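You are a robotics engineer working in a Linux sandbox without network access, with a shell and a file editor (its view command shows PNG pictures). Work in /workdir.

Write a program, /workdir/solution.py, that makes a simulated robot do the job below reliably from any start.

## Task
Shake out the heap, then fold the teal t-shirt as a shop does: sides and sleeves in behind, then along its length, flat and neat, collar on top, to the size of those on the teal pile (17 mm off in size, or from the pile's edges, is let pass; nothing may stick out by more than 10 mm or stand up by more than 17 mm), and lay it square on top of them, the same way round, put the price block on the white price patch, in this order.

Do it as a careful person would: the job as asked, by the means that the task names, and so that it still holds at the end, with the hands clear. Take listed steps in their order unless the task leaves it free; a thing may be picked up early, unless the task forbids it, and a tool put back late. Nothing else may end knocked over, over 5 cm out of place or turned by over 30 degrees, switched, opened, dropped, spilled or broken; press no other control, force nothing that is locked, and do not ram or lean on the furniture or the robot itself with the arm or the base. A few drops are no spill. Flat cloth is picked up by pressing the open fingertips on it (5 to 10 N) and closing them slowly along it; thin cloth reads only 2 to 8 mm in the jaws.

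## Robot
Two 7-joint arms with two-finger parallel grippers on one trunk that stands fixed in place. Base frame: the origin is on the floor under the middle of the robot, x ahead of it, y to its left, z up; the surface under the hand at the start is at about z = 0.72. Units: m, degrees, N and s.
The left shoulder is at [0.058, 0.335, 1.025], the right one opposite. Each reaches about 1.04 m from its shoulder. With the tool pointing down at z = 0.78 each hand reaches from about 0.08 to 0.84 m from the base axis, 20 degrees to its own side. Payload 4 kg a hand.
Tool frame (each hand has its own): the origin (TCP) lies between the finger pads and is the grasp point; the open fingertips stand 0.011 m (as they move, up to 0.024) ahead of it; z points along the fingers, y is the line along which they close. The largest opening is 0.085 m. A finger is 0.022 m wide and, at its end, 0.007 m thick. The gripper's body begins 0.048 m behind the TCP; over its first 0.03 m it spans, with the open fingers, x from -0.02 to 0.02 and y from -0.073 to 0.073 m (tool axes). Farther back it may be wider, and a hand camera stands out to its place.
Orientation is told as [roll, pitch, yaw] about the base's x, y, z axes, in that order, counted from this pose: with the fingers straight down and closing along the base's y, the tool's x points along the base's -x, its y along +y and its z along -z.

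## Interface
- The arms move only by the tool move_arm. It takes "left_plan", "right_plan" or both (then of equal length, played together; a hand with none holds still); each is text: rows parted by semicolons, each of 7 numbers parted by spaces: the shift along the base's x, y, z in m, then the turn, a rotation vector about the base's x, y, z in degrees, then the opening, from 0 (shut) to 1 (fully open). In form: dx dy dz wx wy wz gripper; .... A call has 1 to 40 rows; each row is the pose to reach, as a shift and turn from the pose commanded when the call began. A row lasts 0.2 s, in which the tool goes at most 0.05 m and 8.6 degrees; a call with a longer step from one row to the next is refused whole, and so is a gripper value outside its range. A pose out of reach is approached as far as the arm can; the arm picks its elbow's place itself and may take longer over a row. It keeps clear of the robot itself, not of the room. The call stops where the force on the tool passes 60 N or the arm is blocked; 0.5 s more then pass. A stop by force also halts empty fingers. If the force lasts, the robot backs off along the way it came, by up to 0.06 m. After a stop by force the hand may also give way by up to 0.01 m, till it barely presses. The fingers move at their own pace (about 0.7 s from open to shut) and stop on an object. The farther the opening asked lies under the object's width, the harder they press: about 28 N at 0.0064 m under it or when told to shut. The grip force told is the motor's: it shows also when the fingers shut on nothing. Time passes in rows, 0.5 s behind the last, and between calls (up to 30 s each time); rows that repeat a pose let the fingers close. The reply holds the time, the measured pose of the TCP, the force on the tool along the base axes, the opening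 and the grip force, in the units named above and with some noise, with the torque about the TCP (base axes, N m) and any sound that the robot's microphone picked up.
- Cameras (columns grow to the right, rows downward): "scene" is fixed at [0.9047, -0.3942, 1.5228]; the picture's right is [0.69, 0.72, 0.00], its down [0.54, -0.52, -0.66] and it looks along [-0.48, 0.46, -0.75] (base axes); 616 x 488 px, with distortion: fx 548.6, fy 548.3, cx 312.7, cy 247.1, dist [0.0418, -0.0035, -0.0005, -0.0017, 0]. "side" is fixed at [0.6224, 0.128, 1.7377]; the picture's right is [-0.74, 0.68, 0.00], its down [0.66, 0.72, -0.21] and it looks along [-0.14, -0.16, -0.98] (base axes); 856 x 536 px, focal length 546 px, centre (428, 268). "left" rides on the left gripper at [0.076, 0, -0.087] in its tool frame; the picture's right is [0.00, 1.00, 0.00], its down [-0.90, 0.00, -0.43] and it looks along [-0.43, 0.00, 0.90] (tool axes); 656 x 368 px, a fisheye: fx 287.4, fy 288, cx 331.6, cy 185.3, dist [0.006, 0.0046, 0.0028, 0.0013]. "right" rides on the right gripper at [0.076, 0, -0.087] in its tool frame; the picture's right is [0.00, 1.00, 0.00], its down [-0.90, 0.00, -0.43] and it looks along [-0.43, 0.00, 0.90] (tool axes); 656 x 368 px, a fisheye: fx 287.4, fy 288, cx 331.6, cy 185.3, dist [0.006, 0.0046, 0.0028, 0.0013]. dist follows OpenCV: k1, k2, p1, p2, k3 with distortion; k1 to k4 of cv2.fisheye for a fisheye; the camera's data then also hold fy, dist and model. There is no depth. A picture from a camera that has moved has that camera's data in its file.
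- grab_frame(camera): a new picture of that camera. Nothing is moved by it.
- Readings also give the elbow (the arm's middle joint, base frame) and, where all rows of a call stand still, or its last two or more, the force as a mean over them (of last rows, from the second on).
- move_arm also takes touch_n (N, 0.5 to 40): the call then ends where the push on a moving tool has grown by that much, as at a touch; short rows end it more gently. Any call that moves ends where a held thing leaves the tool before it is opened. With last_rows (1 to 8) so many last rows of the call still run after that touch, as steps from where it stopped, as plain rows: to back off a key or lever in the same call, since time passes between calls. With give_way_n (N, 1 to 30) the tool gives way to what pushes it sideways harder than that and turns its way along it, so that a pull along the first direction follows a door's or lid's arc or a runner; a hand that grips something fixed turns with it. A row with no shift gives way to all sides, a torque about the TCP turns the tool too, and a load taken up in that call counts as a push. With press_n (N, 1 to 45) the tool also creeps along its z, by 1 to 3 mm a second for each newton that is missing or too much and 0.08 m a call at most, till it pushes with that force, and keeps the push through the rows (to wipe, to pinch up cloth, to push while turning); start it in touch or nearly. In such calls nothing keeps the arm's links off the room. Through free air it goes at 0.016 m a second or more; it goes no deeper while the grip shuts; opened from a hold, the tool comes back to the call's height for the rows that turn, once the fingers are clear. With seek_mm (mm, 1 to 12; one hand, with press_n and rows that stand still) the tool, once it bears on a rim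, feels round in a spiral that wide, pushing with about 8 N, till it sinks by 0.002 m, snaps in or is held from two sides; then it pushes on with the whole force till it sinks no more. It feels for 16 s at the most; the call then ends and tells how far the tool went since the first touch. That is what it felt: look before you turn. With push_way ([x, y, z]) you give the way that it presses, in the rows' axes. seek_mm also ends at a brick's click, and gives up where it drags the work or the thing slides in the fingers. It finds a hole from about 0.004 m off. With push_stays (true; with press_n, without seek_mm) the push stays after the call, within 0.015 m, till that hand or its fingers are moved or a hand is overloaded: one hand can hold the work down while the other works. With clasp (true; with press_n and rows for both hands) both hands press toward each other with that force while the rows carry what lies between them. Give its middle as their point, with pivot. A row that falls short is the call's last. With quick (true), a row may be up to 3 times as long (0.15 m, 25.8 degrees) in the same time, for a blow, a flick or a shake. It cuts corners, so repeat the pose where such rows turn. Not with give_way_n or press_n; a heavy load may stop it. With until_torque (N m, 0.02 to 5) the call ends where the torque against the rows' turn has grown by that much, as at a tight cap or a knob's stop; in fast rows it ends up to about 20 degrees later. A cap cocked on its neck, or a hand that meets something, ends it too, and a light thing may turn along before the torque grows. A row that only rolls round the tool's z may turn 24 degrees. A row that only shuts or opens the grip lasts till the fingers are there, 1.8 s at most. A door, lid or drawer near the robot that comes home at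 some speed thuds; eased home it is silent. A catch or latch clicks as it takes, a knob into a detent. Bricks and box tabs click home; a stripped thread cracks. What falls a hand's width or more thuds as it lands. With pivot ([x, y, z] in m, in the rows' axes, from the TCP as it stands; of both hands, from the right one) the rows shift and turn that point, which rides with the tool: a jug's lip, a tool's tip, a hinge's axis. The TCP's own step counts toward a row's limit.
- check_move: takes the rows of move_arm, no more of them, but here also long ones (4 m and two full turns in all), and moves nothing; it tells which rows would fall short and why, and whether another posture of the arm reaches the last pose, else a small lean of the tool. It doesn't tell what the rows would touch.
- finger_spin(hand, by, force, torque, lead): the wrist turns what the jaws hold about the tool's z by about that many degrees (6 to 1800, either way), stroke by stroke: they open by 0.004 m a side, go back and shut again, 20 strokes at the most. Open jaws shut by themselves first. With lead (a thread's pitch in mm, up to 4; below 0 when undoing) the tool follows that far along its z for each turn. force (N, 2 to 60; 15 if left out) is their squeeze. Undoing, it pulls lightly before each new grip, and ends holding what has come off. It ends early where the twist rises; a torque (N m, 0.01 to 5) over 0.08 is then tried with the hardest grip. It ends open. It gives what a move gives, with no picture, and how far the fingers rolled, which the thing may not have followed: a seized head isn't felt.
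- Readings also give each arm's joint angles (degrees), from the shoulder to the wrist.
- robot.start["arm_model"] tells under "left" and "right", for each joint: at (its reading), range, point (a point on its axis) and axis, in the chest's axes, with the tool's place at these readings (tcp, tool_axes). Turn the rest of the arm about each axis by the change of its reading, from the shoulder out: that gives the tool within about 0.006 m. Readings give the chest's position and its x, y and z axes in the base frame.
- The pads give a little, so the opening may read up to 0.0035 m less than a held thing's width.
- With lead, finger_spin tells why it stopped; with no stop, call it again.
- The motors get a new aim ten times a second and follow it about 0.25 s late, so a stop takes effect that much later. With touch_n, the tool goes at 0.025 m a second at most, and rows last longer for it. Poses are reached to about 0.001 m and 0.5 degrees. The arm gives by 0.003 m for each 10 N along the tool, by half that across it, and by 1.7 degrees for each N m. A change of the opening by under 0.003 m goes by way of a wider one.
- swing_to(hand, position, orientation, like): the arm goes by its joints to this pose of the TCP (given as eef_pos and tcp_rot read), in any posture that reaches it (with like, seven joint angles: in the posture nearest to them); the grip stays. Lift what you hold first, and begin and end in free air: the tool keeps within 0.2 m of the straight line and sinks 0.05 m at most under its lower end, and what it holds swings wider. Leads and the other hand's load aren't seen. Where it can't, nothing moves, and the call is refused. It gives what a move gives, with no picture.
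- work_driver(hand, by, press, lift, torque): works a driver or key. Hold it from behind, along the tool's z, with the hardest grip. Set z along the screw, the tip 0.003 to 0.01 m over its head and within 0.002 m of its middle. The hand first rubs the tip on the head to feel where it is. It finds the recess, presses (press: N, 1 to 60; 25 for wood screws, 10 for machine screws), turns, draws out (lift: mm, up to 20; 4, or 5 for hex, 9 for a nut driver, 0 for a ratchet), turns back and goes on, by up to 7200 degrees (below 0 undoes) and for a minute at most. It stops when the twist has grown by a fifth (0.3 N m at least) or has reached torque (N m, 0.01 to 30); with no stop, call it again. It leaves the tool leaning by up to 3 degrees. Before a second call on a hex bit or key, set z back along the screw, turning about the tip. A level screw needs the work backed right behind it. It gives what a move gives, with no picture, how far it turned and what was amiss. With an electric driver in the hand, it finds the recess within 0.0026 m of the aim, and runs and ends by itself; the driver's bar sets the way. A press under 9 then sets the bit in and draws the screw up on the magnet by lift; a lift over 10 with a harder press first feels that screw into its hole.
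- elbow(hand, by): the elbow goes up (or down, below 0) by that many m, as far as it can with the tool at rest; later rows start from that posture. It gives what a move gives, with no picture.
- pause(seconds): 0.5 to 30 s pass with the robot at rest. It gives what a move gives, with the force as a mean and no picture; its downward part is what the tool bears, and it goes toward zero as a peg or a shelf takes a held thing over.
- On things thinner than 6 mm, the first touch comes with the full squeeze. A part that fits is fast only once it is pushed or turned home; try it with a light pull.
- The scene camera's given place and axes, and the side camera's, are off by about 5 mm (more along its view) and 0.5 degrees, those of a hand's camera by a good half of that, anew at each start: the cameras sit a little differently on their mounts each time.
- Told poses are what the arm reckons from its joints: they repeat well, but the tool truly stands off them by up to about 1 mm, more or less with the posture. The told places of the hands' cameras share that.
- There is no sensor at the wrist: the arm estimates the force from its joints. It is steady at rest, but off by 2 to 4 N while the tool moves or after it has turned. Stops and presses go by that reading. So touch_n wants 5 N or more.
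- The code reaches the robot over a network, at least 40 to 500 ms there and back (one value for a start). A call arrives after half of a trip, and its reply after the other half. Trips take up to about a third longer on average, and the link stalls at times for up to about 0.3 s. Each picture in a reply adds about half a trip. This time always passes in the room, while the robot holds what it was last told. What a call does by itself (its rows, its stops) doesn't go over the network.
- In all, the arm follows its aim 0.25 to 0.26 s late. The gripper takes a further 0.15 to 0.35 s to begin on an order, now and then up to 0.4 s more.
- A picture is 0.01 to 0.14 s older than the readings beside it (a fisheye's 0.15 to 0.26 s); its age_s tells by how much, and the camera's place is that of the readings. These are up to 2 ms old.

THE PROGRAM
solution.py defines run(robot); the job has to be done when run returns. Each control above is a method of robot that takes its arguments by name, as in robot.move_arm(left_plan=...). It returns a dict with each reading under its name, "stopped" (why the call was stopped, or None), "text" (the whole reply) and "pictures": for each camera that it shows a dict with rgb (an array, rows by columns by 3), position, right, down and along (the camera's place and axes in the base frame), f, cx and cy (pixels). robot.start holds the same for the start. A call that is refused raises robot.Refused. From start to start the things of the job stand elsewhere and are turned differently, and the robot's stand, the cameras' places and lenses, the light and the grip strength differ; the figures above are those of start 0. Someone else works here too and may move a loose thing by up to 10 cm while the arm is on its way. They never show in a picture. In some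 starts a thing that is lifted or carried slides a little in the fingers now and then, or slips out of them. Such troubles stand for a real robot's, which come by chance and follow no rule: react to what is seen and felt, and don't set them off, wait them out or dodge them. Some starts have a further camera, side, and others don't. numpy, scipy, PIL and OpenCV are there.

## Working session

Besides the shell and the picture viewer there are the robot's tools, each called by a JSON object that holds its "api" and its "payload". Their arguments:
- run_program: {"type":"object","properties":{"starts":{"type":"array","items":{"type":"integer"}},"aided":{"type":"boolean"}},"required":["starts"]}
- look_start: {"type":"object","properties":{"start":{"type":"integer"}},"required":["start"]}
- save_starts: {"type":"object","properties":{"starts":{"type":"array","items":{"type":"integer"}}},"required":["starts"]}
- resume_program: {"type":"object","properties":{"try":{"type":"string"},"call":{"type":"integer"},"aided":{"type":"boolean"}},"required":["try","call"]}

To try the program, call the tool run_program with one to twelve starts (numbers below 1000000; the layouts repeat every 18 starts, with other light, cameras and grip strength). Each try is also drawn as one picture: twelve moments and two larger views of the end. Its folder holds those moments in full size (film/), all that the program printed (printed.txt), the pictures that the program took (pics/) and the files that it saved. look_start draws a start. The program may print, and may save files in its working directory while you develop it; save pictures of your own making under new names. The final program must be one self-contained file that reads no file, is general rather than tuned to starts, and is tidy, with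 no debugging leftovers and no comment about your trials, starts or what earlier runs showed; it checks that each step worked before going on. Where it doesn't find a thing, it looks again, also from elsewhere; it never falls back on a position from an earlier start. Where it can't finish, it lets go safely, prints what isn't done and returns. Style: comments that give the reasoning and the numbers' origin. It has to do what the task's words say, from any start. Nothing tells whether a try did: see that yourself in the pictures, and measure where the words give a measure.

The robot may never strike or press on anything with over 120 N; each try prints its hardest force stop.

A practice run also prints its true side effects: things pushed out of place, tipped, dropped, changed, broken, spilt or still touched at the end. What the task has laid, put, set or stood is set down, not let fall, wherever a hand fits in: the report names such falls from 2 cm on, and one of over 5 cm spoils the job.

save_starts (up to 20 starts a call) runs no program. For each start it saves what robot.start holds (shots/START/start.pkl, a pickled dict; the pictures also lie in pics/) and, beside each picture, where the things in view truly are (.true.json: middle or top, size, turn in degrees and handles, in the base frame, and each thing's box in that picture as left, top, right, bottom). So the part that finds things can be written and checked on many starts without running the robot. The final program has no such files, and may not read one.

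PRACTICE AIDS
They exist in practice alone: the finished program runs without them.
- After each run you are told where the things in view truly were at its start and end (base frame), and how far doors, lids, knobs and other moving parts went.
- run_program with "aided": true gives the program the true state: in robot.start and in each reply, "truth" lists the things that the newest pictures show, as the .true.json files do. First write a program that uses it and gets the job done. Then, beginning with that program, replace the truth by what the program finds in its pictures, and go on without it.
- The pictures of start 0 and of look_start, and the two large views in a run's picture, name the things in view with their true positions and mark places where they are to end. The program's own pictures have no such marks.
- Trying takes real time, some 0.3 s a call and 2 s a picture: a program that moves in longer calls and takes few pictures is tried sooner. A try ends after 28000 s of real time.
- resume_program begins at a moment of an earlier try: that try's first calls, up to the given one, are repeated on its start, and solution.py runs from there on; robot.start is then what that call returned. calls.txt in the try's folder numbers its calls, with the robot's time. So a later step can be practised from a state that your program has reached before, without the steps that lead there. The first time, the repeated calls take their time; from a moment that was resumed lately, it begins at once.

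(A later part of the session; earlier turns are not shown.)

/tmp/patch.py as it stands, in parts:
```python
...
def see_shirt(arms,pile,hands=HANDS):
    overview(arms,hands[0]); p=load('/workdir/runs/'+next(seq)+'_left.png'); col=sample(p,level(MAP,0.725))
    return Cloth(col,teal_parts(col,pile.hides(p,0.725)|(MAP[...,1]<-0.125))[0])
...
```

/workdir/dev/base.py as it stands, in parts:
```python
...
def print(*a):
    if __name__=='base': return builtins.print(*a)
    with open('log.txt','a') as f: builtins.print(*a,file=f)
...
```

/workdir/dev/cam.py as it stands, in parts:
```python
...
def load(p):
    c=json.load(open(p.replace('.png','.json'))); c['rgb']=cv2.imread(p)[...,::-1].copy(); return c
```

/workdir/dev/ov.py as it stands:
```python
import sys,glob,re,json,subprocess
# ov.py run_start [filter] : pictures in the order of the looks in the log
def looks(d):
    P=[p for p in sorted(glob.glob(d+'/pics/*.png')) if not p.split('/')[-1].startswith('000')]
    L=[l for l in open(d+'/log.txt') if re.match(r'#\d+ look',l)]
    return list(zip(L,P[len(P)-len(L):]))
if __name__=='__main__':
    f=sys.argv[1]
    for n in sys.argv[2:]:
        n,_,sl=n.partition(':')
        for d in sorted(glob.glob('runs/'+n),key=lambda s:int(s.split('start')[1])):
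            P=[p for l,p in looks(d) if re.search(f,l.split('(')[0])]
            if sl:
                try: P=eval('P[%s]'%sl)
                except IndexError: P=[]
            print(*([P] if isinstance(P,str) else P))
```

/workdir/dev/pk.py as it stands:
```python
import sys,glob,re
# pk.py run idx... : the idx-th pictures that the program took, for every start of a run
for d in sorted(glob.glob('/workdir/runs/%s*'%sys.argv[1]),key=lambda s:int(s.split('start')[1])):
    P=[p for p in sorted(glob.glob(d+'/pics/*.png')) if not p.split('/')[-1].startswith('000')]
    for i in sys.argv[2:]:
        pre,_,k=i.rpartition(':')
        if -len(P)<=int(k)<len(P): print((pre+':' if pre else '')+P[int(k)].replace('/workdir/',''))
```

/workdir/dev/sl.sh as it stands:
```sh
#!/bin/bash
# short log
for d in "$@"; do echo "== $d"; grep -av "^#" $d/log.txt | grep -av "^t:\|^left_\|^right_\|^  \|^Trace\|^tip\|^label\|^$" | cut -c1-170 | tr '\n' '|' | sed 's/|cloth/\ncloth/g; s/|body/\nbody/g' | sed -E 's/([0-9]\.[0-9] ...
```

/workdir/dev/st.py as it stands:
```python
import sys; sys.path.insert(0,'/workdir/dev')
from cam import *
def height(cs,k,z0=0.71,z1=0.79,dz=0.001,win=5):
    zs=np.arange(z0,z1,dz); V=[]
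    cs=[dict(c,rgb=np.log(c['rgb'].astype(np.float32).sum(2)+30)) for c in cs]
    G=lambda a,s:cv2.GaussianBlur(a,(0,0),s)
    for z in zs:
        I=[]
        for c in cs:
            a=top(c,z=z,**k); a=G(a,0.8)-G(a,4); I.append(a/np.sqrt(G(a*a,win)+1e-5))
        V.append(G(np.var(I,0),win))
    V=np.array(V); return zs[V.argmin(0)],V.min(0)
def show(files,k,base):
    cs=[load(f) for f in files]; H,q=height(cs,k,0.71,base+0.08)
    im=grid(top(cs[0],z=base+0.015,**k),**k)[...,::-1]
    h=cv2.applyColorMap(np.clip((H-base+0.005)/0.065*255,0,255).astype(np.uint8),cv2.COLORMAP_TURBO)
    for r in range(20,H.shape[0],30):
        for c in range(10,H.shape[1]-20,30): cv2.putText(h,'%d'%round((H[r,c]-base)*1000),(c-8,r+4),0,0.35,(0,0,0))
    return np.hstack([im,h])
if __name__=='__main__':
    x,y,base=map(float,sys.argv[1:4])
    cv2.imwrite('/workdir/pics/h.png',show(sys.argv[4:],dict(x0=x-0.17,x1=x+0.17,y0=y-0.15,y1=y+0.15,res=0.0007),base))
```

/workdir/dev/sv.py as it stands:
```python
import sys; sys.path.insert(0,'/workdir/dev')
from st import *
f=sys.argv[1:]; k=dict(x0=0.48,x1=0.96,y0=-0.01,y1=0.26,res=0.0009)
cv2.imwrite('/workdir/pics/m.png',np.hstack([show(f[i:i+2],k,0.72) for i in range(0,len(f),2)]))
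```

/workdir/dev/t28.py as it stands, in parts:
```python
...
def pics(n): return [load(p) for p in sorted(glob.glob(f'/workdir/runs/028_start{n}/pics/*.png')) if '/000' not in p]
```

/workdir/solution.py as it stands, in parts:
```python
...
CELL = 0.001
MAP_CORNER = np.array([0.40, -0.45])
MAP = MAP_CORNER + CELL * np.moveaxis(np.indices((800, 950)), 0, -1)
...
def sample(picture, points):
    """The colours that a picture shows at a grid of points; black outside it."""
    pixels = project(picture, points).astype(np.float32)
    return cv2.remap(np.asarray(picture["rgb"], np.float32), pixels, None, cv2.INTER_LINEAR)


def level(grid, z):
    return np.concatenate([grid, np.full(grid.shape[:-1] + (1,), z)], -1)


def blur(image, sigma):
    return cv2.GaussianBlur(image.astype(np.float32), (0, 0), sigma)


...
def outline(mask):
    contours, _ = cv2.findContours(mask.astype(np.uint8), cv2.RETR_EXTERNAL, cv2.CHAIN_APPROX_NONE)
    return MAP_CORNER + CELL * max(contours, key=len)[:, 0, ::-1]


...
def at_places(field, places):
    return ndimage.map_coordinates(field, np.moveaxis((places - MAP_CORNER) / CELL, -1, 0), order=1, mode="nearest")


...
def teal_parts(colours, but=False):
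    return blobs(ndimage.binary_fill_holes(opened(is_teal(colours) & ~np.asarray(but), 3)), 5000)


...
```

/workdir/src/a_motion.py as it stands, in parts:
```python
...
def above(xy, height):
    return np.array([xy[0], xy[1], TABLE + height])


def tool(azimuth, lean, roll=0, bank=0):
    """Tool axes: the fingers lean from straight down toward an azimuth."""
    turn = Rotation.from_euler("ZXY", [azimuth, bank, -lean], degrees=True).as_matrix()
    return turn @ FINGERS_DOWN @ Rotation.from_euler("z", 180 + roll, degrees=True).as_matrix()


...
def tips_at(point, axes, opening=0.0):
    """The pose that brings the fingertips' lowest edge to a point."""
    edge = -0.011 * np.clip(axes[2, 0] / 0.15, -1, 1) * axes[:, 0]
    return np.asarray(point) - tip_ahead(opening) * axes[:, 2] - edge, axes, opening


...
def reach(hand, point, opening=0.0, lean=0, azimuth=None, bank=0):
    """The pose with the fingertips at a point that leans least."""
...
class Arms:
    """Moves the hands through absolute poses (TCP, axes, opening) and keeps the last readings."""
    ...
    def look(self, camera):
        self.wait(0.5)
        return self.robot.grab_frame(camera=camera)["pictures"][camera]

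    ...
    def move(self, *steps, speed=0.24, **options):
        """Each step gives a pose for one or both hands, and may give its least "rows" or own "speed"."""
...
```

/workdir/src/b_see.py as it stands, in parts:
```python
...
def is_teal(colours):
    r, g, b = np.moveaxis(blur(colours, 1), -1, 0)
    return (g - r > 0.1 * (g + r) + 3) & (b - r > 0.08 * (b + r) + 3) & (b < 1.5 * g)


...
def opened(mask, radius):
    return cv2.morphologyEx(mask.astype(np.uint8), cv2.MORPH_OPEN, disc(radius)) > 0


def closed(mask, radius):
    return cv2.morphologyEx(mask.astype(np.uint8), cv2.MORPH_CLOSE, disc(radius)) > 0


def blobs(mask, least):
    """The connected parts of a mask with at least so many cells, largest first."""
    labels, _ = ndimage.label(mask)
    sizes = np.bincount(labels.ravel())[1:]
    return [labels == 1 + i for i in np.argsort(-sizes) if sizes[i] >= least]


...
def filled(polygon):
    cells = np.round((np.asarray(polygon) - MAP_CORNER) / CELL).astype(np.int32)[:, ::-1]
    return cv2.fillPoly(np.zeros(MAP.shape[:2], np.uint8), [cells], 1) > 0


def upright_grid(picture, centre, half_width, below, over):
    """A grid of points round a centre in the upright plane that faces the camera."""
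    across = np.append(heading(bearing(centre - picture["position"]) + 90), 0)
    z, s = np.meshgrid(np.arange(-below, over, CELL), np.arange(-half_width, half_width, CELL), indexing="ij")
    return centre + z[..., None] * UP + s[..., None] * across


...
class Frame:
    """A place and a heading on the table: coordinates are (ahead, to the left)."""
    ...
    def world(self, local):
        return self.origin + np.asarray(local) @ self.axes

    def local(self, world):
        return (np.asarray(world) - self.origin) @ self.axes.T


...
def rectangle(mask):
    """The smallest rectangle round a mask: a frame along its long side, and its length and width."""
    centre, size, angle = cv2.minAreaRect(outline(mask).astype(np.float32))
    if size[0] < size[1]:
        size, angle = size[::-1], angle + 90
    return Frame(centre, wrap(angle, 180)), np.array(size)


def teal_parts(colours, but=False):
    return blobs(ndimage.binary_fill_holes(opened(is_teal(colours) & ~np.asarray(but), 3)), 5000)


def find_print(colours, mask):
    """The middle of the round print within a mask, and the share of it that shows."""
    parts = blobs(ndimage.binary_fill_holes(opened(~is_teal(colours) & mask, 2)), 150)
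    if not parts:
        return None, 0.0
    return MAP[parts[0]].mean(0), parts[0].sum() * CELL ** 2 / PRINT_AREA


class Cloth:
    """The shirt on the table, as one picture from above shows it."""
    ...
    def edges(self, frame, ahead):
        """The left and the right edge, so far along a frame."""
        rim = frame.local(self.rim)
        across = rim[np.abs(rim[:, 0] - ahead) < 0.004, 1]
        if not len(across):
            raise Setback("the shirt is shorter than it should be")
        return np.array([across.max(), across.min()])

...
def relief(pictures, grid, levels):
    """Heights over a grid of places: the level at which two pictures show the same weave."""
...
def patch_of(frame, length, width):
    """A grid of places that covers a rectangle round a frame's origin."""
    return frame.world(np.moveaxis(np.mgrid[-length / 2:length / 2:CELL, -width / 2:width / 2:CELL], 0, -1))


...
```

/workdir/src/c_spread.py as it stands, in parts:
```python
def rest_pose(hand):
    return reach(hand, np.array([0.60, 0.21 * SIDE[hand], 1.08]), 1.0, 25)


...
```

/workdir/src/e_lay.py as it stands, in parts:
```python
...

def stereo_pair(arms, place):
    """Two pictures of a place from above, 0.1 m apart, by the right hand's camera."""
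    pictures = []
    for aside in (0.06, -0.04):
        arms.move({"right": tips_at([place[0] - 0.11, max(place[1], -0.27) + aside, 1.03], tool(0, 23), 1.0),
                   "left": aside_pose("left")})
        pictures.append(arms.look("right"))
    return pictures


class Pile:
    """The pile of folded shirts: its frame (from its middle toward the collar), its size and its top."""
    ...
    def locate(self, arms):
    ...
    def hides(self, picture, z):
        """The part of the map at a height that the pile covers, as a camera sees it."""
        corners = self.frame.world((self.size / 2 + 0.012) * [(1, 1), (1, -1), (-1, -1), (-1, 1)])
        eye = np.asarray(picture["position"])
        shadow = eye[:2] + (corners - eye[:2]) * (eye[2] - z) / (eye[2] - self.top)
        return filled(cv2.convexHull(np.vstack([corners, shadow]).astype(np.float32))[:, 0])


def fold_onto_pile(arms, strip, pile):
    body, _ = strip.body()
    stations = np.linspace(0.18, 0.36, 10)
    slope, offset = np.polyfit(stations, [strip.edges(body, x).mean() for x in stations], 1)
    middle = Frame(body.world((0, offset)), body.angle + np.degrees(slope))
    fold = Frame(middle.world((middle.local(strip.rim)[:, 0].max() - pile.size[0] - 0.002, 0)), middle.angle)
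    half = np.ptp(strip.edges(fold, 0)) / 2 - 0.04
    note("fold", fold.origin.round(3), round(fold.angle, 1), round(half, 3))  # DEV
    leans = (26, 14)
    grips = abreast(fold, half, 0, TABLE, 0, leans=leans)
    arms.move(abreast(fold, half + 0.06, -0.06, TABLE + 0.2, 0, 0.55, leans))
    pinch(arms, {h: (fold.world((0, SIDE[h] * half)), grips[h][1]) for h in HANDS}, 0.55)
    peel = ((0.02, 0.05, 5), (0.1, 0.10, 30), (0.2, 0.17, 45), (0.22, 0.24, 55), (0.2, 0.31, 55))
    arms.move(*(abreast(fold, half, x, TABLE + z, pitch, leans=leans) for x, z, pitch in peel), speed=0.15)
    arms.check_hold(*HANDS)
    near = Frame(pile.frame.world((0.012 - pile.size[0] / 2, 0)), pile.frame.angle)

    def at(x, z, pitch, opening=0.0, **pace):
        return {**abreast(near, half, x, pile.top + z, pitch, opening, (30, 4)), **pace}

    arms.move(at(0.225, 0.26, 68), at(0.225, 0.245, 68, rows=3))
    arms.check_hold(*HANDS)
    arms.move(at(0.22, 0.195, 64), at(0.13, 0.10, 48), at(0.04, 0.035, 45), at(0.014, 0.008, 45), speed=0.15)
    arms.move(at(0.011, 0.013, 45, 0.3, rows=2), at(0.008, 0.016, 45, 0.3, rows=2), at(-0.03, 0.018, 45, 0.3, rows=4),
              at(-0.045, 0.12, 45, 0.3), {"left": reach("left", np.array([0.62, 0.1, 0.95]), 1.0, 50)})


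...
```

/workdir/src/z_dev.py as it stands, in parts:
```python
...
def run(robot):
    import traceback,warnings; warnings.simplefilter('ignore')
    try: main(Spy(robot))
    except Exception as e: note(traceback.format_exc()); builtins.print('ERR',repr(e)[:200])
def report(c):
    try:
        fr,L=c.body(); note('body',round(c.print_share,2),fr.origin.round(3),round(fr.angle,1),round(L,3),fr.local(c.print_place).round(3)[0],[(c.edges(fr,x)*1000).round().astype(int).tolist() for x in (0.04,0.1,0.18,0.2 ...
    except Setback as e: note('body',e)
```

View /workdir/pics/m.png

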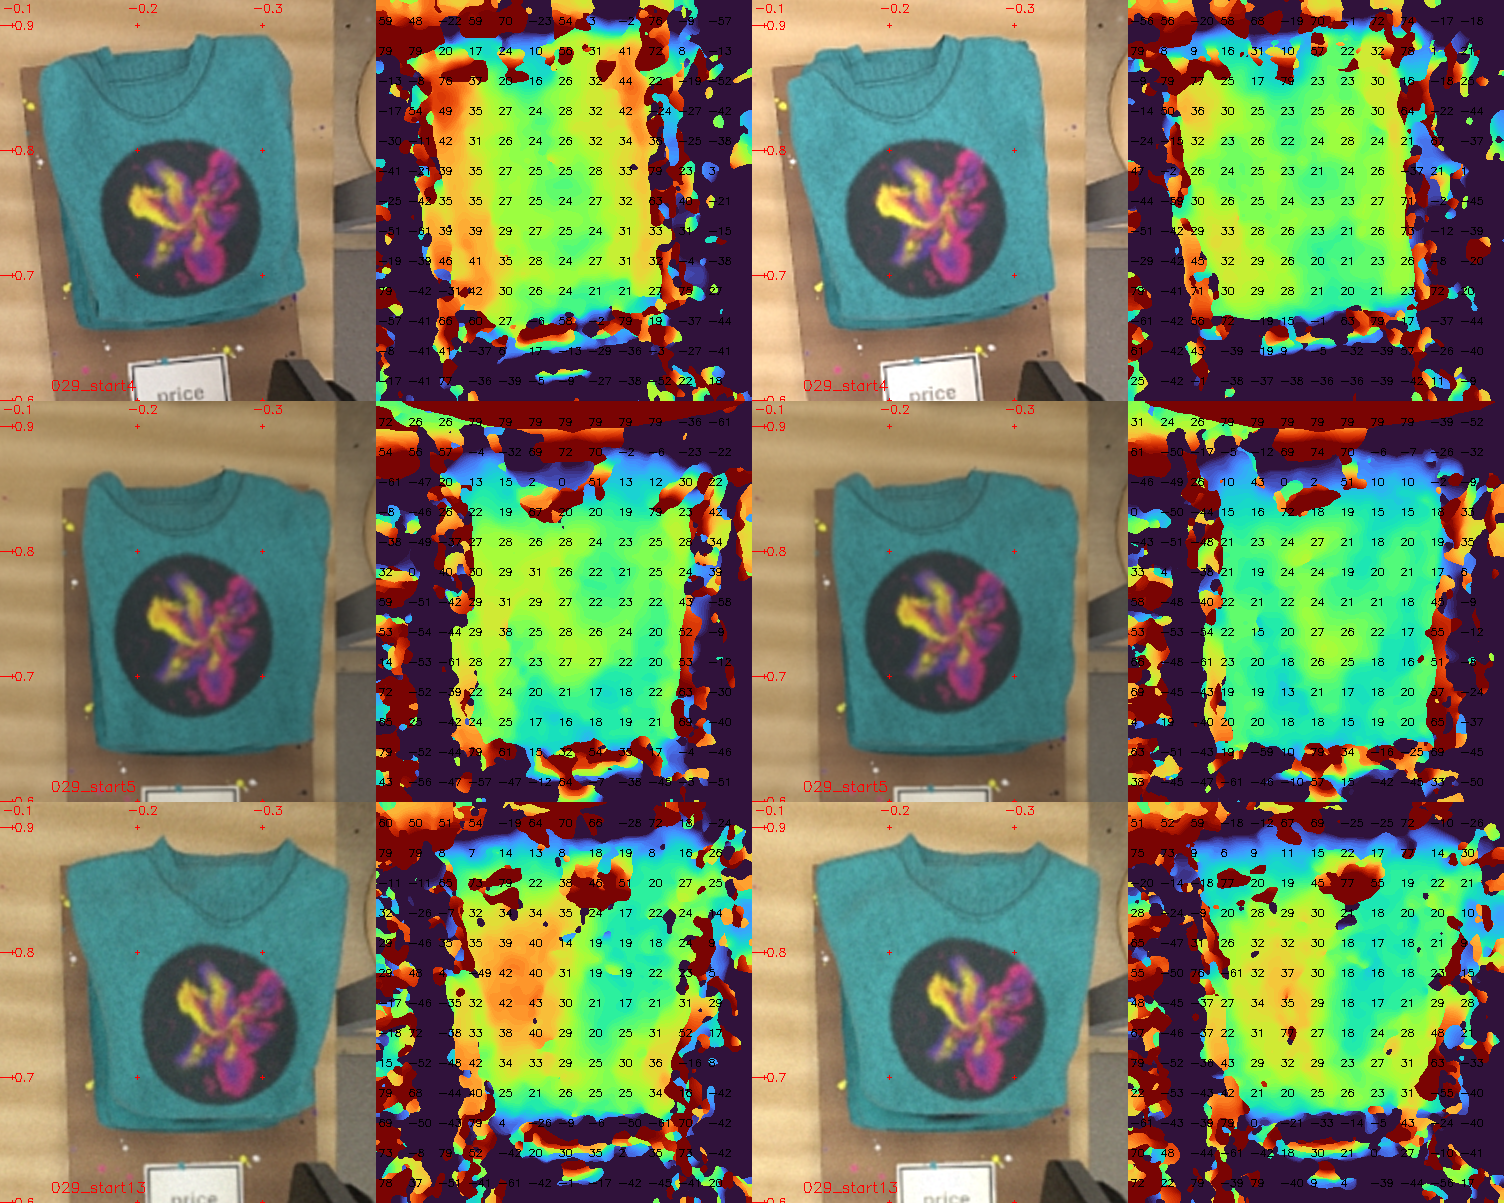

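```bash
cd /workdir && cut -d@ -f1 runs/021_start0/log.txt | cut -c1-220; grep -a "^#14[5-9]" runs/029_start1/log.txt | cut -d@ -f1 | sed 's/STOP.*measured one//' | cut -c1-220; for n in 4 5 13; do grep -a "fold_onto_pile\|tuck/pinch" runs/029_start$n/log.txt | cut -d@ -f1 | sed -E 's/stack_shirt\///; s/real [0-9]+ //' | cut -c1-170; done; python3 dev/sv.py $(python3 dev/pk.py 021 0 1 2 3)
```

```text
#1 move_ st real 3 t 144.5  | l [0.645, 0.19, 1.014] w85.3 g0 F[-2, 3, -4] | r [0.605, -0.209, 1.095] w85.3 g0 F[-1, 1, 0] 
#2 look left st ([[0.497, 0.183, 0.722], [0.511, 0.144, 0.722], [0.831, 0.193, 0.726], [0.802, 0.095, 0.721]], 'neck', [0.901, 0.124, 0.722], 'top', 0.752, 'open', 0.48)
#3 move_ st real 7 t 146.8  | l [0.644, 0.091, 1.015] w85.3 g0 F[-2, 3, -4] | r [0.605, -0.209, 1.095] w85.3 g0 F[-2, 0, 0] 
#4 look left st ([[0.497, 0.183, 0.722], [0.511, 0.144, 0.722], [0.831, 0.193, 0.726], [0.802, 0.095, 0.721]], 'neck', [0.901, 0.124, 0.722], 'top', 0.752, 'open', 0.48)
#5 move_  real 21 t 151.8 STOP stopped in row 21 (left hand): the held thing left the tool; the commanded pose is now the measured one | l [0.572, 0.209, 0.774] w58.4 g0 F[-1, 4, -2] | r [0.605, -0.209, 1.094] w85.3 g0 F
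t: 151.8
left_eef_pos: [0.5718, 0.2091, 0.774]
left_tcp_rot: [0.4, -10.1, -90.0]
left_force: [-0.7, 3.9, -2.2]
left_moment: [-0.13, -0.13, 0.1]
left_width: 0.0584
left_gripper_force: 0.0
left_joint angles: [17.8, 47.2, 17.2, 92.4, -32.8, 45.1, -72.0]
left_elbow: [0.357, 0.24, 1.309]
right_eef_pos: [
#6 move_  real 37 t 154.4  | l [0.717, 0.205, 0.744] w60.5 g2 F[0, 4, 4] | r [0.605, -0.209, 1.095] w85.3 g0 F[-1, -1, 1] 
#7 move_  real 44 t 155.7  | l [0.713, 0.204, 0.834] w59.6 g0 F[-1, 3, -5] | r [0.606, -0.209, 1.094] w85.3 g0 F[-1, -1, 0] 
#8 move_ st real 48 t 159.7  | l [0.645, 0.19, 1.014] w85.3 g0 F[0, 3, -4] | r [0.605, -0.209, 1.095] w85.3 g0 F[-2, -1, 0] 
#9 look left st ([[0.501, 0.186, 0.722], [0.516, 0.15, 0.722], [0.829, 0.194, 0.727], [0.802, 0.095, 0.721]], 'neck', [0.9, 0.128, 0.722], 'top', 0.751, 'open', 0.47)
#10 move_ st real 52 t 162.0  | l [0.646, 0.09, 1.014] w85.3 g0 F[-1, 2, -4] | r [0.605, -0.209, 1.095] w85.3 g0 F[-2, 0, 0] 
#11 look left st ([[0.501, 0.186, 0.722], [0.516, 0.15, 0.722], [0.829, 0.194, 0.727], [0.802, 0.095, 0.721]], 'neck', [0.9, 0.128, 0.722], 'top', 0.751, 'open', 0.47)
#145 look left stack_shirt/shake_out/see_shirt/overview ([[0.793, 0.056, 0.728], [0.532, -0.039, 0.722], [0.886, -0.052, 0.725], [0.744, 0.398, 0.733]], 'neck', [0.905, 0.212, 0.722], 'top', 0.748, 'open', 0.7)
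#146 move_ stack_shirt/shake_out/spread_by_shoulders/pinch real 2404 t 323.4  | l [0.843, 0.315, 0.757] w2.4 g29 F[4, 0, 0] | r [0.897, 0.067, 0.756] w1.6 g3 F[-1, 0, 1] 
#147 move_ stack_shirt/shake_out/spread_by_shoulders real 2443 t 326.9  | l [0.678, 0.219, 1.187] w2.4 g29 F[5, 1, 1] | r [0.678, -0.019, 1.185] w1.2 g3 F[-2, -2, 1] 
#148 move_ stack_shirt/shake_out/spread_by_shoulders/shake real 2475 t 329.1  | l [0.678, 0.219, 1.186] w2.4 g29 F[2, 0, 1] | r [0.678, -0.02, 1.185] w1.2 g3 F[1, 0, 3] 
#149 move_ stack_shirt/shake_out/spread_by_shoulders real 2531 t 333.6  | l [0.668, 0.22, 0.813] w2.4 g29 F[3, 0, 0] | r [0.669, -0.024, 0.815] w0.0 g0 F[0, 0, 2] 
#47 move_ fold_sides/tuck/pinch t 117.0  | l [0.875, 0.172, 0.759] w4.3 g9 F[-4, 4, 2] | r [0.566, 0.188, 0.757] w3.6 g29 F[1, 2, -1] 
#55 move_ fold_sides/tuck/pinch t 141.4  | l [0.867, 0.041, 0.758] w3.6 g8 F[-4, 5, 2] | r [0.563, 0.041, 0.758] w4.3 g4 F[1, 0, 0] 
#74 move_ fold_onto_pile t 170.3  | l [0.661, 0.226, 0.944] w47.2 g0 F[-2, 2, 0] | r [0.645, 0.026, 0.944] w47.2 g0 F[1, 0, 0] 
#75 move_ fold_onto_pile/pinch t 175.3  | l [0.717, 0.162, 0.758] w4.3 g28 F[-2, 3, 1] | r [0.708, 0.078, 0.759] w5.3 g28 F[0, 1, 0] 
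#76 move_ fold_onto_pile t 179.2  | l [0.894, 0.15, 1.045] w4.3 g29 F[-2, 2, 2] | r [0.888, 0.067, 1.043] w5.0 g29 F[1, 0, -1] 
#77 move_ fold_onto_pile t 182.0  | l [0.863, -0.172, 1.024] w4.3 g28 F[1, 0, 1] | r [0.874, -0.256, 1.023] w5.0 g29 F[1, 1, -1] 
#78 move_ fold_onto_pile t 185.1  | l [0.658, -0.194, 0.797] w4.3 g28 F[2, 2, 4] | r [0.673, -0.281, 0.797] w5.0 g29 F[3, 2, 4] 
#79 move_ fold_onto_pile t 190.8  | l [0.616, 0.102, 0.963] w85.1 g0 F[-3, 5, 2] | r [0.611, -0.289, 0.901] w26.1 g0 F[1, 0, -2] 
#111 move_ fold_sides/tuck/pinch t 292.4  | l [0.884, 0.163, 0.758] w4.1 g6 F[-2, 1, 0] | r [0.576, 0.192, 0.757] w2.7 g22 F[1, 0, -2] 
#119 move_ fold_sides/tuck/pinch t 319.5  | l [0.868, 0.018, 0.758] w3.2 g24 F[-2, 1, 1] | r [0.565, 0.033, 0.758] w2.7 g24 F[2, 0, 0] 
#138 move_ fold_onto_pile t 348.2  | l [0.656, 0.206, 0.944] w46.4 g0 F[-2, 2, 0] | r [0.63, 0.01, 0.944] w46.4 g0 F[1, 1, -1] 
#139 move_ fold_onto_pile/pinch t 356.7  | l [0.707, 0.14, 0.758] w4.3 g24 F[-1, 1, -1] | r [0.697, 0.06, 0.757] w5.9 g12 F[2, 2, 0] 
#140 move_ fold_onto_pile t 361.5  | l [0.885, 0.117, 1.045] w4.3 g24 F[-2, 1, 0] | r [0.875, 0.036, 1.045] w5.1 g24 F[4, 1, 0] 
#141 move_ fold_onto_pile t 364.5  | l [0.845, -0.202, 1.022] w4.3 g24 F[-2, 2, -1] | r [0.85, -0.289, 1.022] w4.9 g24 F[2, -2, 0] 
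#142 move_ fold_onto_pile t 367.8  | l [0.642, -0.208, 0.798] w4.3 g23 F[3, 3, 2] | r [0.644, -0.295, 0.795] w5.7 g24 F[1, -2, 6] 
#143 move_ fold_onto_pile t 373.4  | l [0.614, 0.1, 0.962] w85.3 g0 F[-1, 2, 0] | r [0.585, -0.297, 0.901] w25.9 g0 F[2, 1, -2] 
#67 move_ fold_sides/tuck/pinch t 175.3  | l [0.875, 0.171, 0.758] w5.2 g3 F[-2, -4, 0] | r [0.566, 0.184, 0.757] w2.0 g23 F[1, 2, 1] 
#75 move_ fold_sides/tuck/pinch t 202.2  | l [0.877, 0.035, 0.759] w4.0 g8 F[-2, -4, 0] | r [0.574, 0.02, 0.758] w5.6 g3 F[0, 0, 0] 
#94 move_ fold_onto_pile t 236.5  | l [0.657, 0.202, 0.945] w46.4 g0 F[-1, 0, -1] | r [0.655, 0.005, 0.944] w46.4 g0 F[-1, 1, -1] 
#95 move_ fold_onto_pile/pinch t 242.4  | l [0.715, 0.142, 0.757] w3.6 g31 F[-2, 0, -2] | r [0.713, 0.062, 0.757] w4.4 g31 F[-2, 2, 0] 
#96 move_ fold_onto_pile t 246.7  | l [0.895, 0.141, 1.045] w3.2 g31 F[-2, -1, -1] | r [0.894, 0.061, 1.044] w4.4 g31 F[0, 2, -3] 
#97 move_ fold_onto_pile t 249.8  | l [0.866, -0.202, 1.023] w3.2 g31 F[0, 0, -3] | r [0.869, -0.287, 1.024] w4.0 g31 F[-3, 1, -3] 
#98 move_ fold_onto_pile t 253.2  | l [0.661, -0.21, 0.796] w3.2 g30 F[3, 1, -4] | r [0.666, -0.296, 0.796] w4.4 g30 F[-4, -2, 4] 
#99 move_ fold_onto_pile t 259.1  | l [0.613, 0.099, 0.963] w85.2 g0 F[-2, -4, 1] | r [0.606, -0.297, 0.9] w25.6 g0 F[-1, 2, -3] 
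```

View /workdir/pics/m.png

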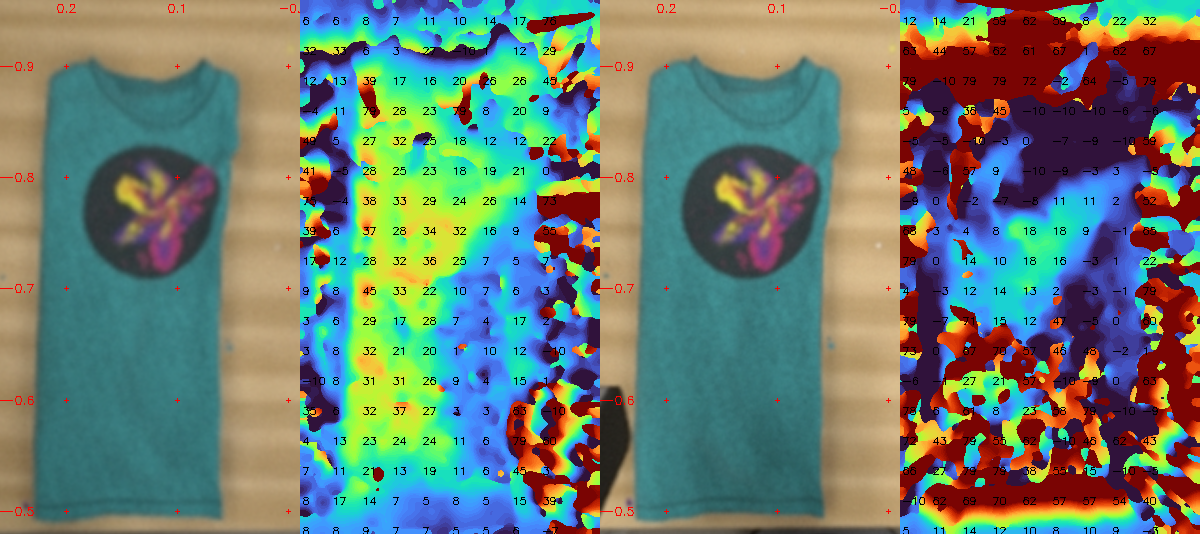

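```bash
cd /workdir && python3 - <<'EOF'
import json,glob,collections
D=collections.defaultdict(list)
for d in sorted(glob.glob('shots/*'),key=lambda s:int(s.split('/')[1])):
    for f in glob.glob(d+'/pics/*scene.true.json'):
        t=[o for o in json.load(open(f))['things'] if o['name']=='teal t-shirt'][0]
        D[str([[round(v,2) for v in c[:2]] for c in t['own_corners']])].append(int(d.split('/')[1]))
for k,v in D.items(): print(k,v)
EOF
for d in runs/029_*; do grep -a -m1 "pinch_tip" $d/log.txt | cut -d'|' -f2; done
cat > /tmp/t.py <<'EOF'
import sys,glob,json; sys.path.insert(0,'/workdir/dev'); sys.path.insert(0,'/workdir')
from cam import load
from ov import looks
from solution import *
o=[]
for d in ['029_start1','029_start4','029_start13','028_start12','028_start17','015_start3','015_start6','015_start8','014_start9','014_start15']:
    n=d.split('start')[1]
    f=[p for l,p in looks('runs/'+d) if 'left' in p][0]
    p=load(f); col=sample(p,level(MAP,0.725)); m=teal_parts(col,MAP[...,1]<-0.11)[0]
    t=[x for x in json.load(open(f'shots/{n}/pics/000_scene.true.json'))['things'] if x['name']=='teal t-shirt'][0]
    im=col.astype(np.uint8).copy(); P=lambda xy:tuple(int(v) for v in ((np.array(xy[:2])-MAP_CORNER)/CELL)[::-1])
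    for i,c in enumerate(t['own_corners']): cv2.circle(im,P(c),3,(255,0,0) if i>1 else (0,0,255),-1)
    rim=outline(m); cv2.circle(im,P(rim[np.linalg.norm(rim-MAP[m].mean(0),axis=1).argmax()]),6,(255,255,255),1)
    cv2.circle(im,P(rim[at_places(blur(m,25),rim).argmin()]),9,(255,255,0),1)
    o.append(cv2.resize(im[200:490,440:730][::-1,::-1,::-1],None,fx=1.2,fy=1.2))
cv2.imwrite('pics/m.png',np.vstack([np.hstack(o[:5]),np.hstack(o[5:])]))
EOF
python3 /tmp/t.py
```

```text
[[0.67, 0.14], [0.74, 0.15], [0.79, 0.05], [0.69, 0.22]] [0, 3, 4, 15, 18, 21, 22, 500001]
[[0.73, 0.08], [0.71, 0.13], [0.73, 0.24], [0.8, 0.08]] [1, 2, 5, 7, 10, 12, 14, 16, 19, 20, 23, 100, 102, 1000, 5002, 123456]
[[0.75, 0.19], [0.77, 0.14], [0.75, 0.03], [0.68, 0.19]] [6, 8, 9, 11, 17, 101, 1001, 5003, 77777, 999999]
[[0.82, 0.13], [0.75, 0.12], [0.69, 0.23], [0.79, 0.05]] [13, 103]
 l [0.841, 0.074, 0.756] w1.6 g5 F[3, 0, 2] 
 l [0.838, 0.074, 0.76] w2.0 g8 F[0, -6, -1] 
 l [0.698, 0.235, 0.756] w2.9 g31 F[-1, -1, -2] 
 l [0.834, 0.069, 0.756] w2.0 g9 F[1, 0, 0] 
 l [0.834, 0.07, 0.756] w1.5 g20 F[2, 0, 1] 
 l [0.687, 0.235, 0.757] w2.3 g29 F[-3, 5, 1] 
 l [0.834, 0.068, 0.757] w1.6 g24 F[-3, 0, 0] 
 l [0.837, 0.068, 0.757] w1.5 g32 F[0, 2, -1] 
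```

View /workdir/pics/m.png

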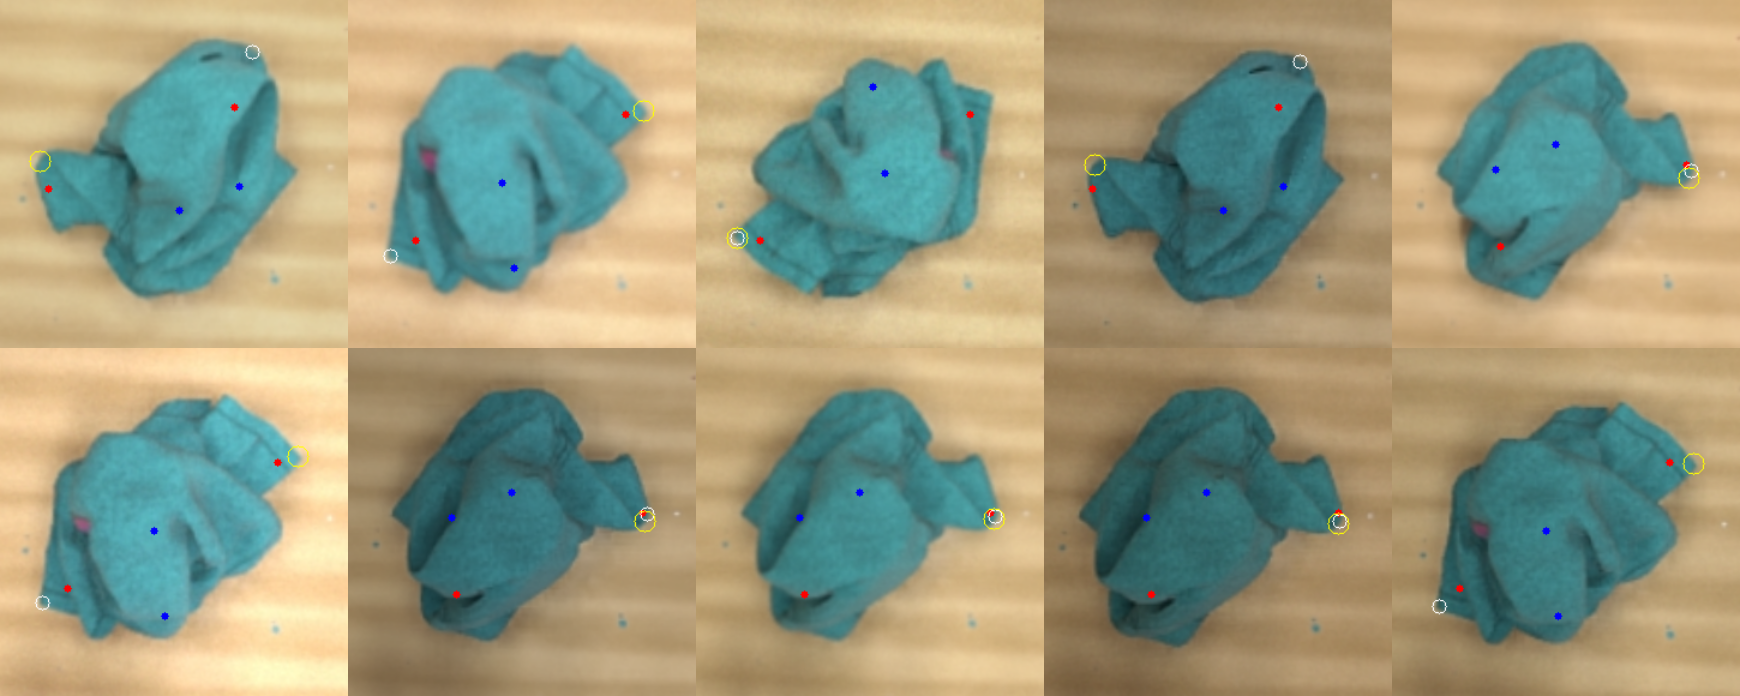

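```bash
cd /workdir && python3 - <<'EOF'
s=open('src/b_see.py').read()
a=s.index('def teal_parts'); b=s.index('def find_print')
s=s[:a]+'''def teal_parts(colours, but=False):
    """The teal things in a map, each with its dark print, which may reach to its edge."""
    red, green, blue = np.moveaxis(blur(colours, 1), -1, 0)
    parts = []
    for teal in blobs(opened(is_teal(colours) & ~np.asarray(but), 2), 5000):
        dark = (green < 0.7 * np.median(green[teal])) & (red < 1.25 * blue) & hull(outline(teal))
        parts.append(blobs(opened(ndimage.binary_fill_holes(closed(teal | dark, 2)), 3), 1)[0])
    return parts


'''+s[b:]
s=s.replace('''def upright_grid''','''def hull(places):
    return filled(cv2.convexHull(np.asarray(places, np.float32))[:, 0])


def upright_grid''')
open('src/b_see.py','w').write(s)
s=open('src/e_lay.py').read()
s=s.replace('filled(cv2.convexHull(np.vstack([corners, shadow]).astype(np.float32))[:, 0])','hull(np.vstack([corners, shadow]))')
s=s.replace('''def fold_onto_pile(arms, strip, pile):
    body''','''def cross_line(strip, pile):
    body''').replace('''round(half, 3))  # DEV
''','''round(half, 3))  # DEV
    return fold, half


def fold_onto_pile(arms, fold, half, pile):
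''').replace('fold_onto_pile(arms, strip, pile)','fold_onto_pile(arms, *cross_line(strip, pile), pile)')
open('src/e_lay.py','w').write(s)
EOF
cat > dev/pm.py <<'EOF'
import sys,glob,re,json; sys.path.insert(0,'/workdir/dev')
from cam import load
from ov import looks
exec(open('/workdir/src/a_motion.py').read()+open('/workdir/src/b_see.py').read())
# pm.py run... : the last stereo pair of each run in the pile's frame, with the pile's true outline (red) and 17 mm round it
o=[]
for a in sys.argv[1:]:
  a,_,k=a.partition(':')
  for d in sorted(glob.glob('runs/'+a+('' if 'start' in a else '*')),key=lambda s:int(s.split('start')[1])):
    log=open(d+'/log.txt').read()
    if 'fold_onto_pile' not in log and '/pat' not in log and ' pat' not in log: continue
    P=[p for l,p in looks(d) if 'stereo_pair' in l]; P=P[:len(P)+2*int(k or 0)][-2:]; pics=[load(p) for p in P]
    m=re.findall(r'pile \[ *([-\d.]+) +([-\d.]+) *\] ([-\d.]+)',log)[-1]; fr=Frame((float(m[0]),float(m[1])),float(m[2]))
    z=0.771+0.010; g=patch_of(fr,0.29,0.26)
    V=[sample(p,level(MAP,z)) for p in pics]; M=[max(teal_parts(v),key=lambda m:at_places(m*1.0,g).sum()) for v in V]; c=Cloth(V[0],M[0]&M[1]); rim=fr.local(c.rim)
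    top=re.findall(r"'top', ([\d.]+)",log)
    print(d[5:],'ends',(np.array([rim[:,0].min(),rim[:,0].max()])*1000).round(),'edges',[(c.edges(fr,x)*1000).round().astype(int).tolist() for x in (-0.08,-0.03,0.03,0.06,0.085)],'W',round(np.ptp(rim[:,1])*1000),'print',(fr.local(c.print_place)*1000).round() if c.print_share else '','top',top[-1:] )
    im=np.mean([sample(p,level(g,z+0.008)) for p in pics[:1]],0); im[:,:130]=sample(pics[1],level(g,z+0.008))[:,:130]; im=np.clip(im*150/np.median(im[...,1]),0,255).astype(np.uint8)[::-1,::-1,::-1].copy()
    cv2.rectangle(im,(130-94,145-114),(130+94,145+114),(0,0,255),1)
    H=relief(pics,g,np.arange(0.75,0.83,0.001))[::-1,::-1]-0.771; h=cv2.applyColorMap(np.clip((H+0.005)/0.055*255,0,255).astype(np.uint8),cv2.COLORMAP_TURBO); h[at_places(c.mask*1.0,g)[::-1,::-1]<0.5]=0
    im=cv2.resize(im,None,fx=1.25,fy=1.25,interpolation=cv2.INTER_CUBIC); h=cv2.resize(h,(150,167)); h=np.pad(h,((0,im.shape[0]-167),(0,0),(0,0))); cv2.putText(h,d[5:].replace('start',''),(2,200),0,0.55,(255,255,255)); o.append(np.hstack([im,h]))
n=min(4,len(o)); o+=[o[0]*0]*(-len(o)%n)
cv2.imwrite('/workdir/pics/m.png',np.vstack([np.hstack(o[i:i+n]) for i in range(0,len(o),n)]))
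EOF
python3 dev/pm.py 029
cat > dev/exp.sh <<'EOF'
#!/bin/bash
# exp.sh file : solution.py with this main instead of y_main
cd /workdir; cat src/[a-x]_*.py $1 src/z_dev.py > solution.py
EOF
chmod +x dev/exp.sh
cat > /tmp/m1.py <<'EOF'
def main(robot):
    arms = Arms(robot)
    pile = Pile.__new__(Pile); pile.top = 0.769; pile.locate(arms)
    strip = see_shirt(arms, pile, ("right",)); report(strip)
    fold, half = cross_line(strip, pile)
    stereo_pair(arms, fold.world((0.05, -0.04)))
    steps = []
    for s in (0, 1):
        for x in (-0.15, -0.11, -0.07, 0.06, 0.09, 0.12, 0.15, 0.18)[::1 - 2 * s]:
            place = fold.world((x, strip.edges(fold, x)[s] - (0.007, -0.007)[s]))
            axes = reach("right", above(place, 0), 0.1, 15)[1]
            steps += [{"right": tips_at(above(place, z), axes, 0.1)} for z in (0.04, 0.0, -0.002, -0.002, 0.04)]
    arms.move(*steps)
    stereo_pair(arms, fold.world((0.05, -0.04)))
    strip = see_shirt(arms, pile, ("right",)); report(strip)
    fold_onto_pile(arms, *cross_line(strip, pile), pile)
    stereo_pair(arms, pile.frame.origin)
EOF
dev/exp.sh /tmp/m1.py; RESUME=1 SEQ=022_start0/pics/068,022_start0/pics/068 python3 dev/mock.py 3 /tmp/patch.py | cut -c1-200
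```

```text
029_start4 ends [-110.  122.] edges [[81, -94], [90, -97], [96, -102], [99, -104], [97, -104]] W 203 print [-22.  -0.] top ['0.806']
029_start5 ends [-110.  119.] edges [[84, -89], [86, -97], [91, -101], [93, -104], [91, -104]] W 197 print [-9.  7.] top ['0.8']
029_start13 ends [-110.  129.] edges [[80, -88], [81, -101], [90, -115], [100, -121], [103, -122]] W 225 print [-19. -12.] top ['0.806']
call 13 ['main:835', 'stereo_pair:682'] rows 3 {'right jump': -23.482, 'right short': -0.002, 'right joint4': -1.878} {'left': [3, 11, 5, 99, -2, 46, 3], 'right': [46, 66, 5, 0, 11, 97, -41]}
call 16 ['main:835', 'stereo_pair:682'] rows 3 {'right jump': -26.752} {'left': [3, 11, 5, 99, -2, 46, 3], 'right': [40, 44, 4, 46, 12, 72, -40]}Traceback (most recent call last):
  File "/workdir/dev/mock.py", line 56, in <module>
    g.get('main',g['run'])(m); builtins.print('mock ok, t',m.t,'calls',m.n,*[t for i,t in enumerate(m.trace) if not i or t.split(':')[1]!=m.trace[i-1].split(':')[1]])
    ~~~~~~~~~~~~~~~~~~~~~~^^^
  File "solution.py", line 840, in main
    axes = reach("right", above(place, 0), 0.1, 15)[1]
           ~~~~~^^^^^^^^^^^^^^^^^^^^^^^^^^^^^^^^^^^
  File "solution.py", line 73, in reach
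    raise Setback("a place is out of the %s arm's reach" % hand)
sol.Setback: a place is out of the right arm's reach
```

View /workdir/pics/m.png

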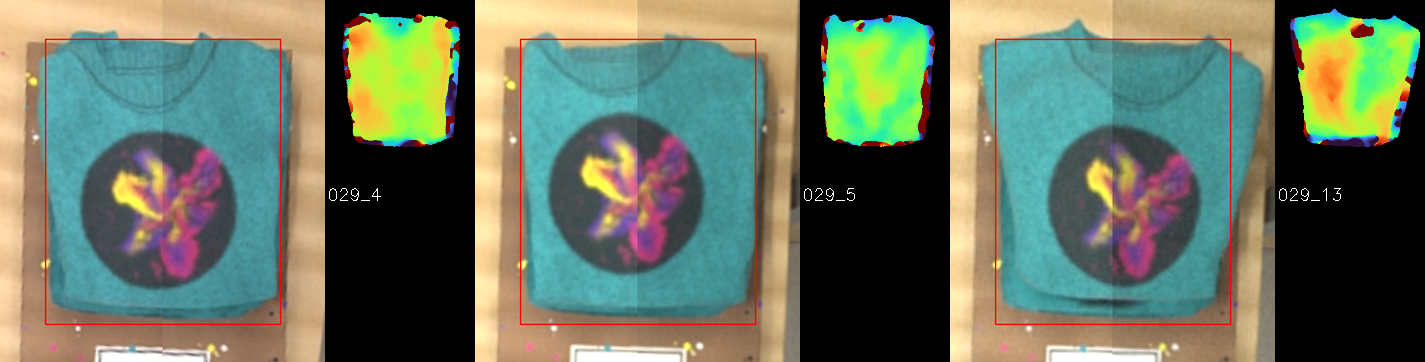

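```bash
cd /workdir && cat > /tmp/m1.py <<'EOF'
def st(arms):
    for y in (0.19, 0.09):
        arms.move({"left": tips_at([0.64, y, 1.0], tool(0, 23), 1.0), "right": rest_pose("right")}); arms.look("left")
def main(robot):
    arms = Arms(robot)
    pile = Pile.__new__(Pile); pile.top = 0.769; pile.locate(arms)
    strip = see_shirt(arms, pile); report(strip)
    fold, half = cross_line(strip, pile)
    st(arms)
    steps = []
    for s in (0, 1):
        for x in (-0.15, -0.11, -0.07, 0.06, 0.09, 0.12, 0.15, 0.18)[::1 - 2 * s]:
            place = fold.world((x, strip.edges(fold, x)[s] - (0.007, -0.007)[s]))
            axes = reach("left", above(place, 0), 0.1, 15)[1]
            steps += [{"left": tips_at(above(place, z), axes, 0.1)} for z in (0.04, 0.0, -0.002, -0.002, 0.04)]
    arms.move(*steps)
    st(arms)
    strip = see_shirt(arms, pile, ("right",)); report(strip)
    fold_onto_pile(arms, *cross_line(strip, pile), pile)
    stereo_pair(arms, pile.frame.origin)
EOF
dev/exp.sh /tmp/m1.py; RESUME=1 SEQ=022_start0/pics/068,022_start0/pics/068 python3 dev/mock.py 3 /tmp/patch.py | cut -c1-200
```

```text
call 32 ['fold_onto_pile:737', 'pinch:466'] rows 13 {'arms': 0.037} {'left': [4, 63, 7, 62, -38, 60, -73], 'right': [19, 73, -27, 40, 11, 56, 65]}
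call 33 ['main:848', 'fold_onto_pile:739'] rows 16 {'arms': 0.022} {'left': [-4, 45, -12, 68, -50, 20, -38], 'right': [27, 58, -8, 38, 27, 28, 56]}
call 34 ['main:848', 'fold_onto_pile:746'] rows 12 {'arms': 0.015} {'left': [36, 60, 3, 50, -65, -3, -40], 'right': [12, 41, 19, 92, 31, -24, 51]}
call 35 ['main:848', 'fold_onto_pile:748'] rows 13 {'arms': 0.013} {'left': [28, 64, -30, 84, -44, -28, -57], 'right': [16, 47, 22, 122, 27, -37, 57]}
call 36 ['main:848', 'fold_onto_pile:749'] rows 25 {'arms': 0.013} {'left': [15, 24, -10, 117, -16, -12, 18], 'right': [16, 25, 21, 130, 34, -24, 54]}
mock ok, t 62.300000000000004 calls 42 1:1.0/1.0 19:0.1/1.0 22:1.0/1.0 31:0.6/0.6 32:0.0/0.0 36:1.0/0.3 37:1.0/1.0
```

{"api": "resume_program", "payload": {"try": "022_start0", "call": 47, "aided": true}}

```text
start 0: the program ran to its end; ended at 192 s after 30 calls; force stops 0; side effects: mk tee is still touched; picture: runs/030_start0/film.png
truly, at the start (base frame, m): teal t-shirt middle [0.745, 0.146, 0.752], its own corners (two of the hem, then the upper outer ends) [[0.666, 0.141, 0.721], [0.738, 0.151, 0.721], [0.794, 0.048, 0.721], [0.69, 0.223, 0.721]], the middle of its top edge [0.829, 0.124, 0.725], 20% lying open; price block middle [0.563, 0.337, 0.735], turned -105.0 degrees; white price patch top [0.568, -0.25, 0.729], turned -90.0 degrees; market board middle [0.703, -0.251, 0.724], turned -90.0 degrees; folded teal t-shirt middle [0.751, -0.254, 0.76], turned -89.0 degrees; folded teal t-shirt middle [0.749, -0.251, 0.739], turned -92.0 degrees
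truly, at the end (base frame, m): teal t-shirt middle [0.596, 0.341, 0.8], its own corners (two of the hem, then the upper outer ends) [[0.497, 0.387, 0.827], [0.512, 0.359, 0.954], [0.655, 0.344, 0.725], [0.615, 0.282, 0.721]], the middle of its top edge [0.66, 0.232, 0.722], 24% lying open; price block middle [0.563, 0.337, 0.735], turned -105.0 degrees; white price patch top [0.568, -0.25, 0.729], turned -90.0 degrees
ERR Setback('the shirt is shorter than it should be')
```

```bash
cd /workdir; dev/sl.sh runs/030*; python3 dev/sv.py $(python3 dev/ov.py 'left st ' 030_start0); cp pics/m.png pics/m2.png; python3 dev/pm.py 030; python3 -c "
import cv2,numpy as np
a,b=cv2.imread('pics/m2.png'),cv2.imread('pics/m.png'); cv2.imwrite('pics/m.png',np.hstack([a,np.pad(b,((0,a.shape[0]-b.shape[0]),(0,0),(0,0)))]))"
```

```text
== runs/030_start0
pile [ 0.749 -0.253] 0.7 [0.227 0.184]
body 0.91 [0.524 0.135] -4.0 0.435 0.277 [[87, -96], [92, -90], [100, -80], [106, -69], [121, -62]]|fold [0.704 0.131] 3.0 0.049
body the shirt is shorter than it should be|<run_path>.Setback: the shirt is shorter than it should be|
030_start0 ends [-110.  100.] edges [[80, -80], [81, -83], [85, -83], [86, -82], [80, -80]] W 170 print [-42.   1.] top ['1.044']
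```

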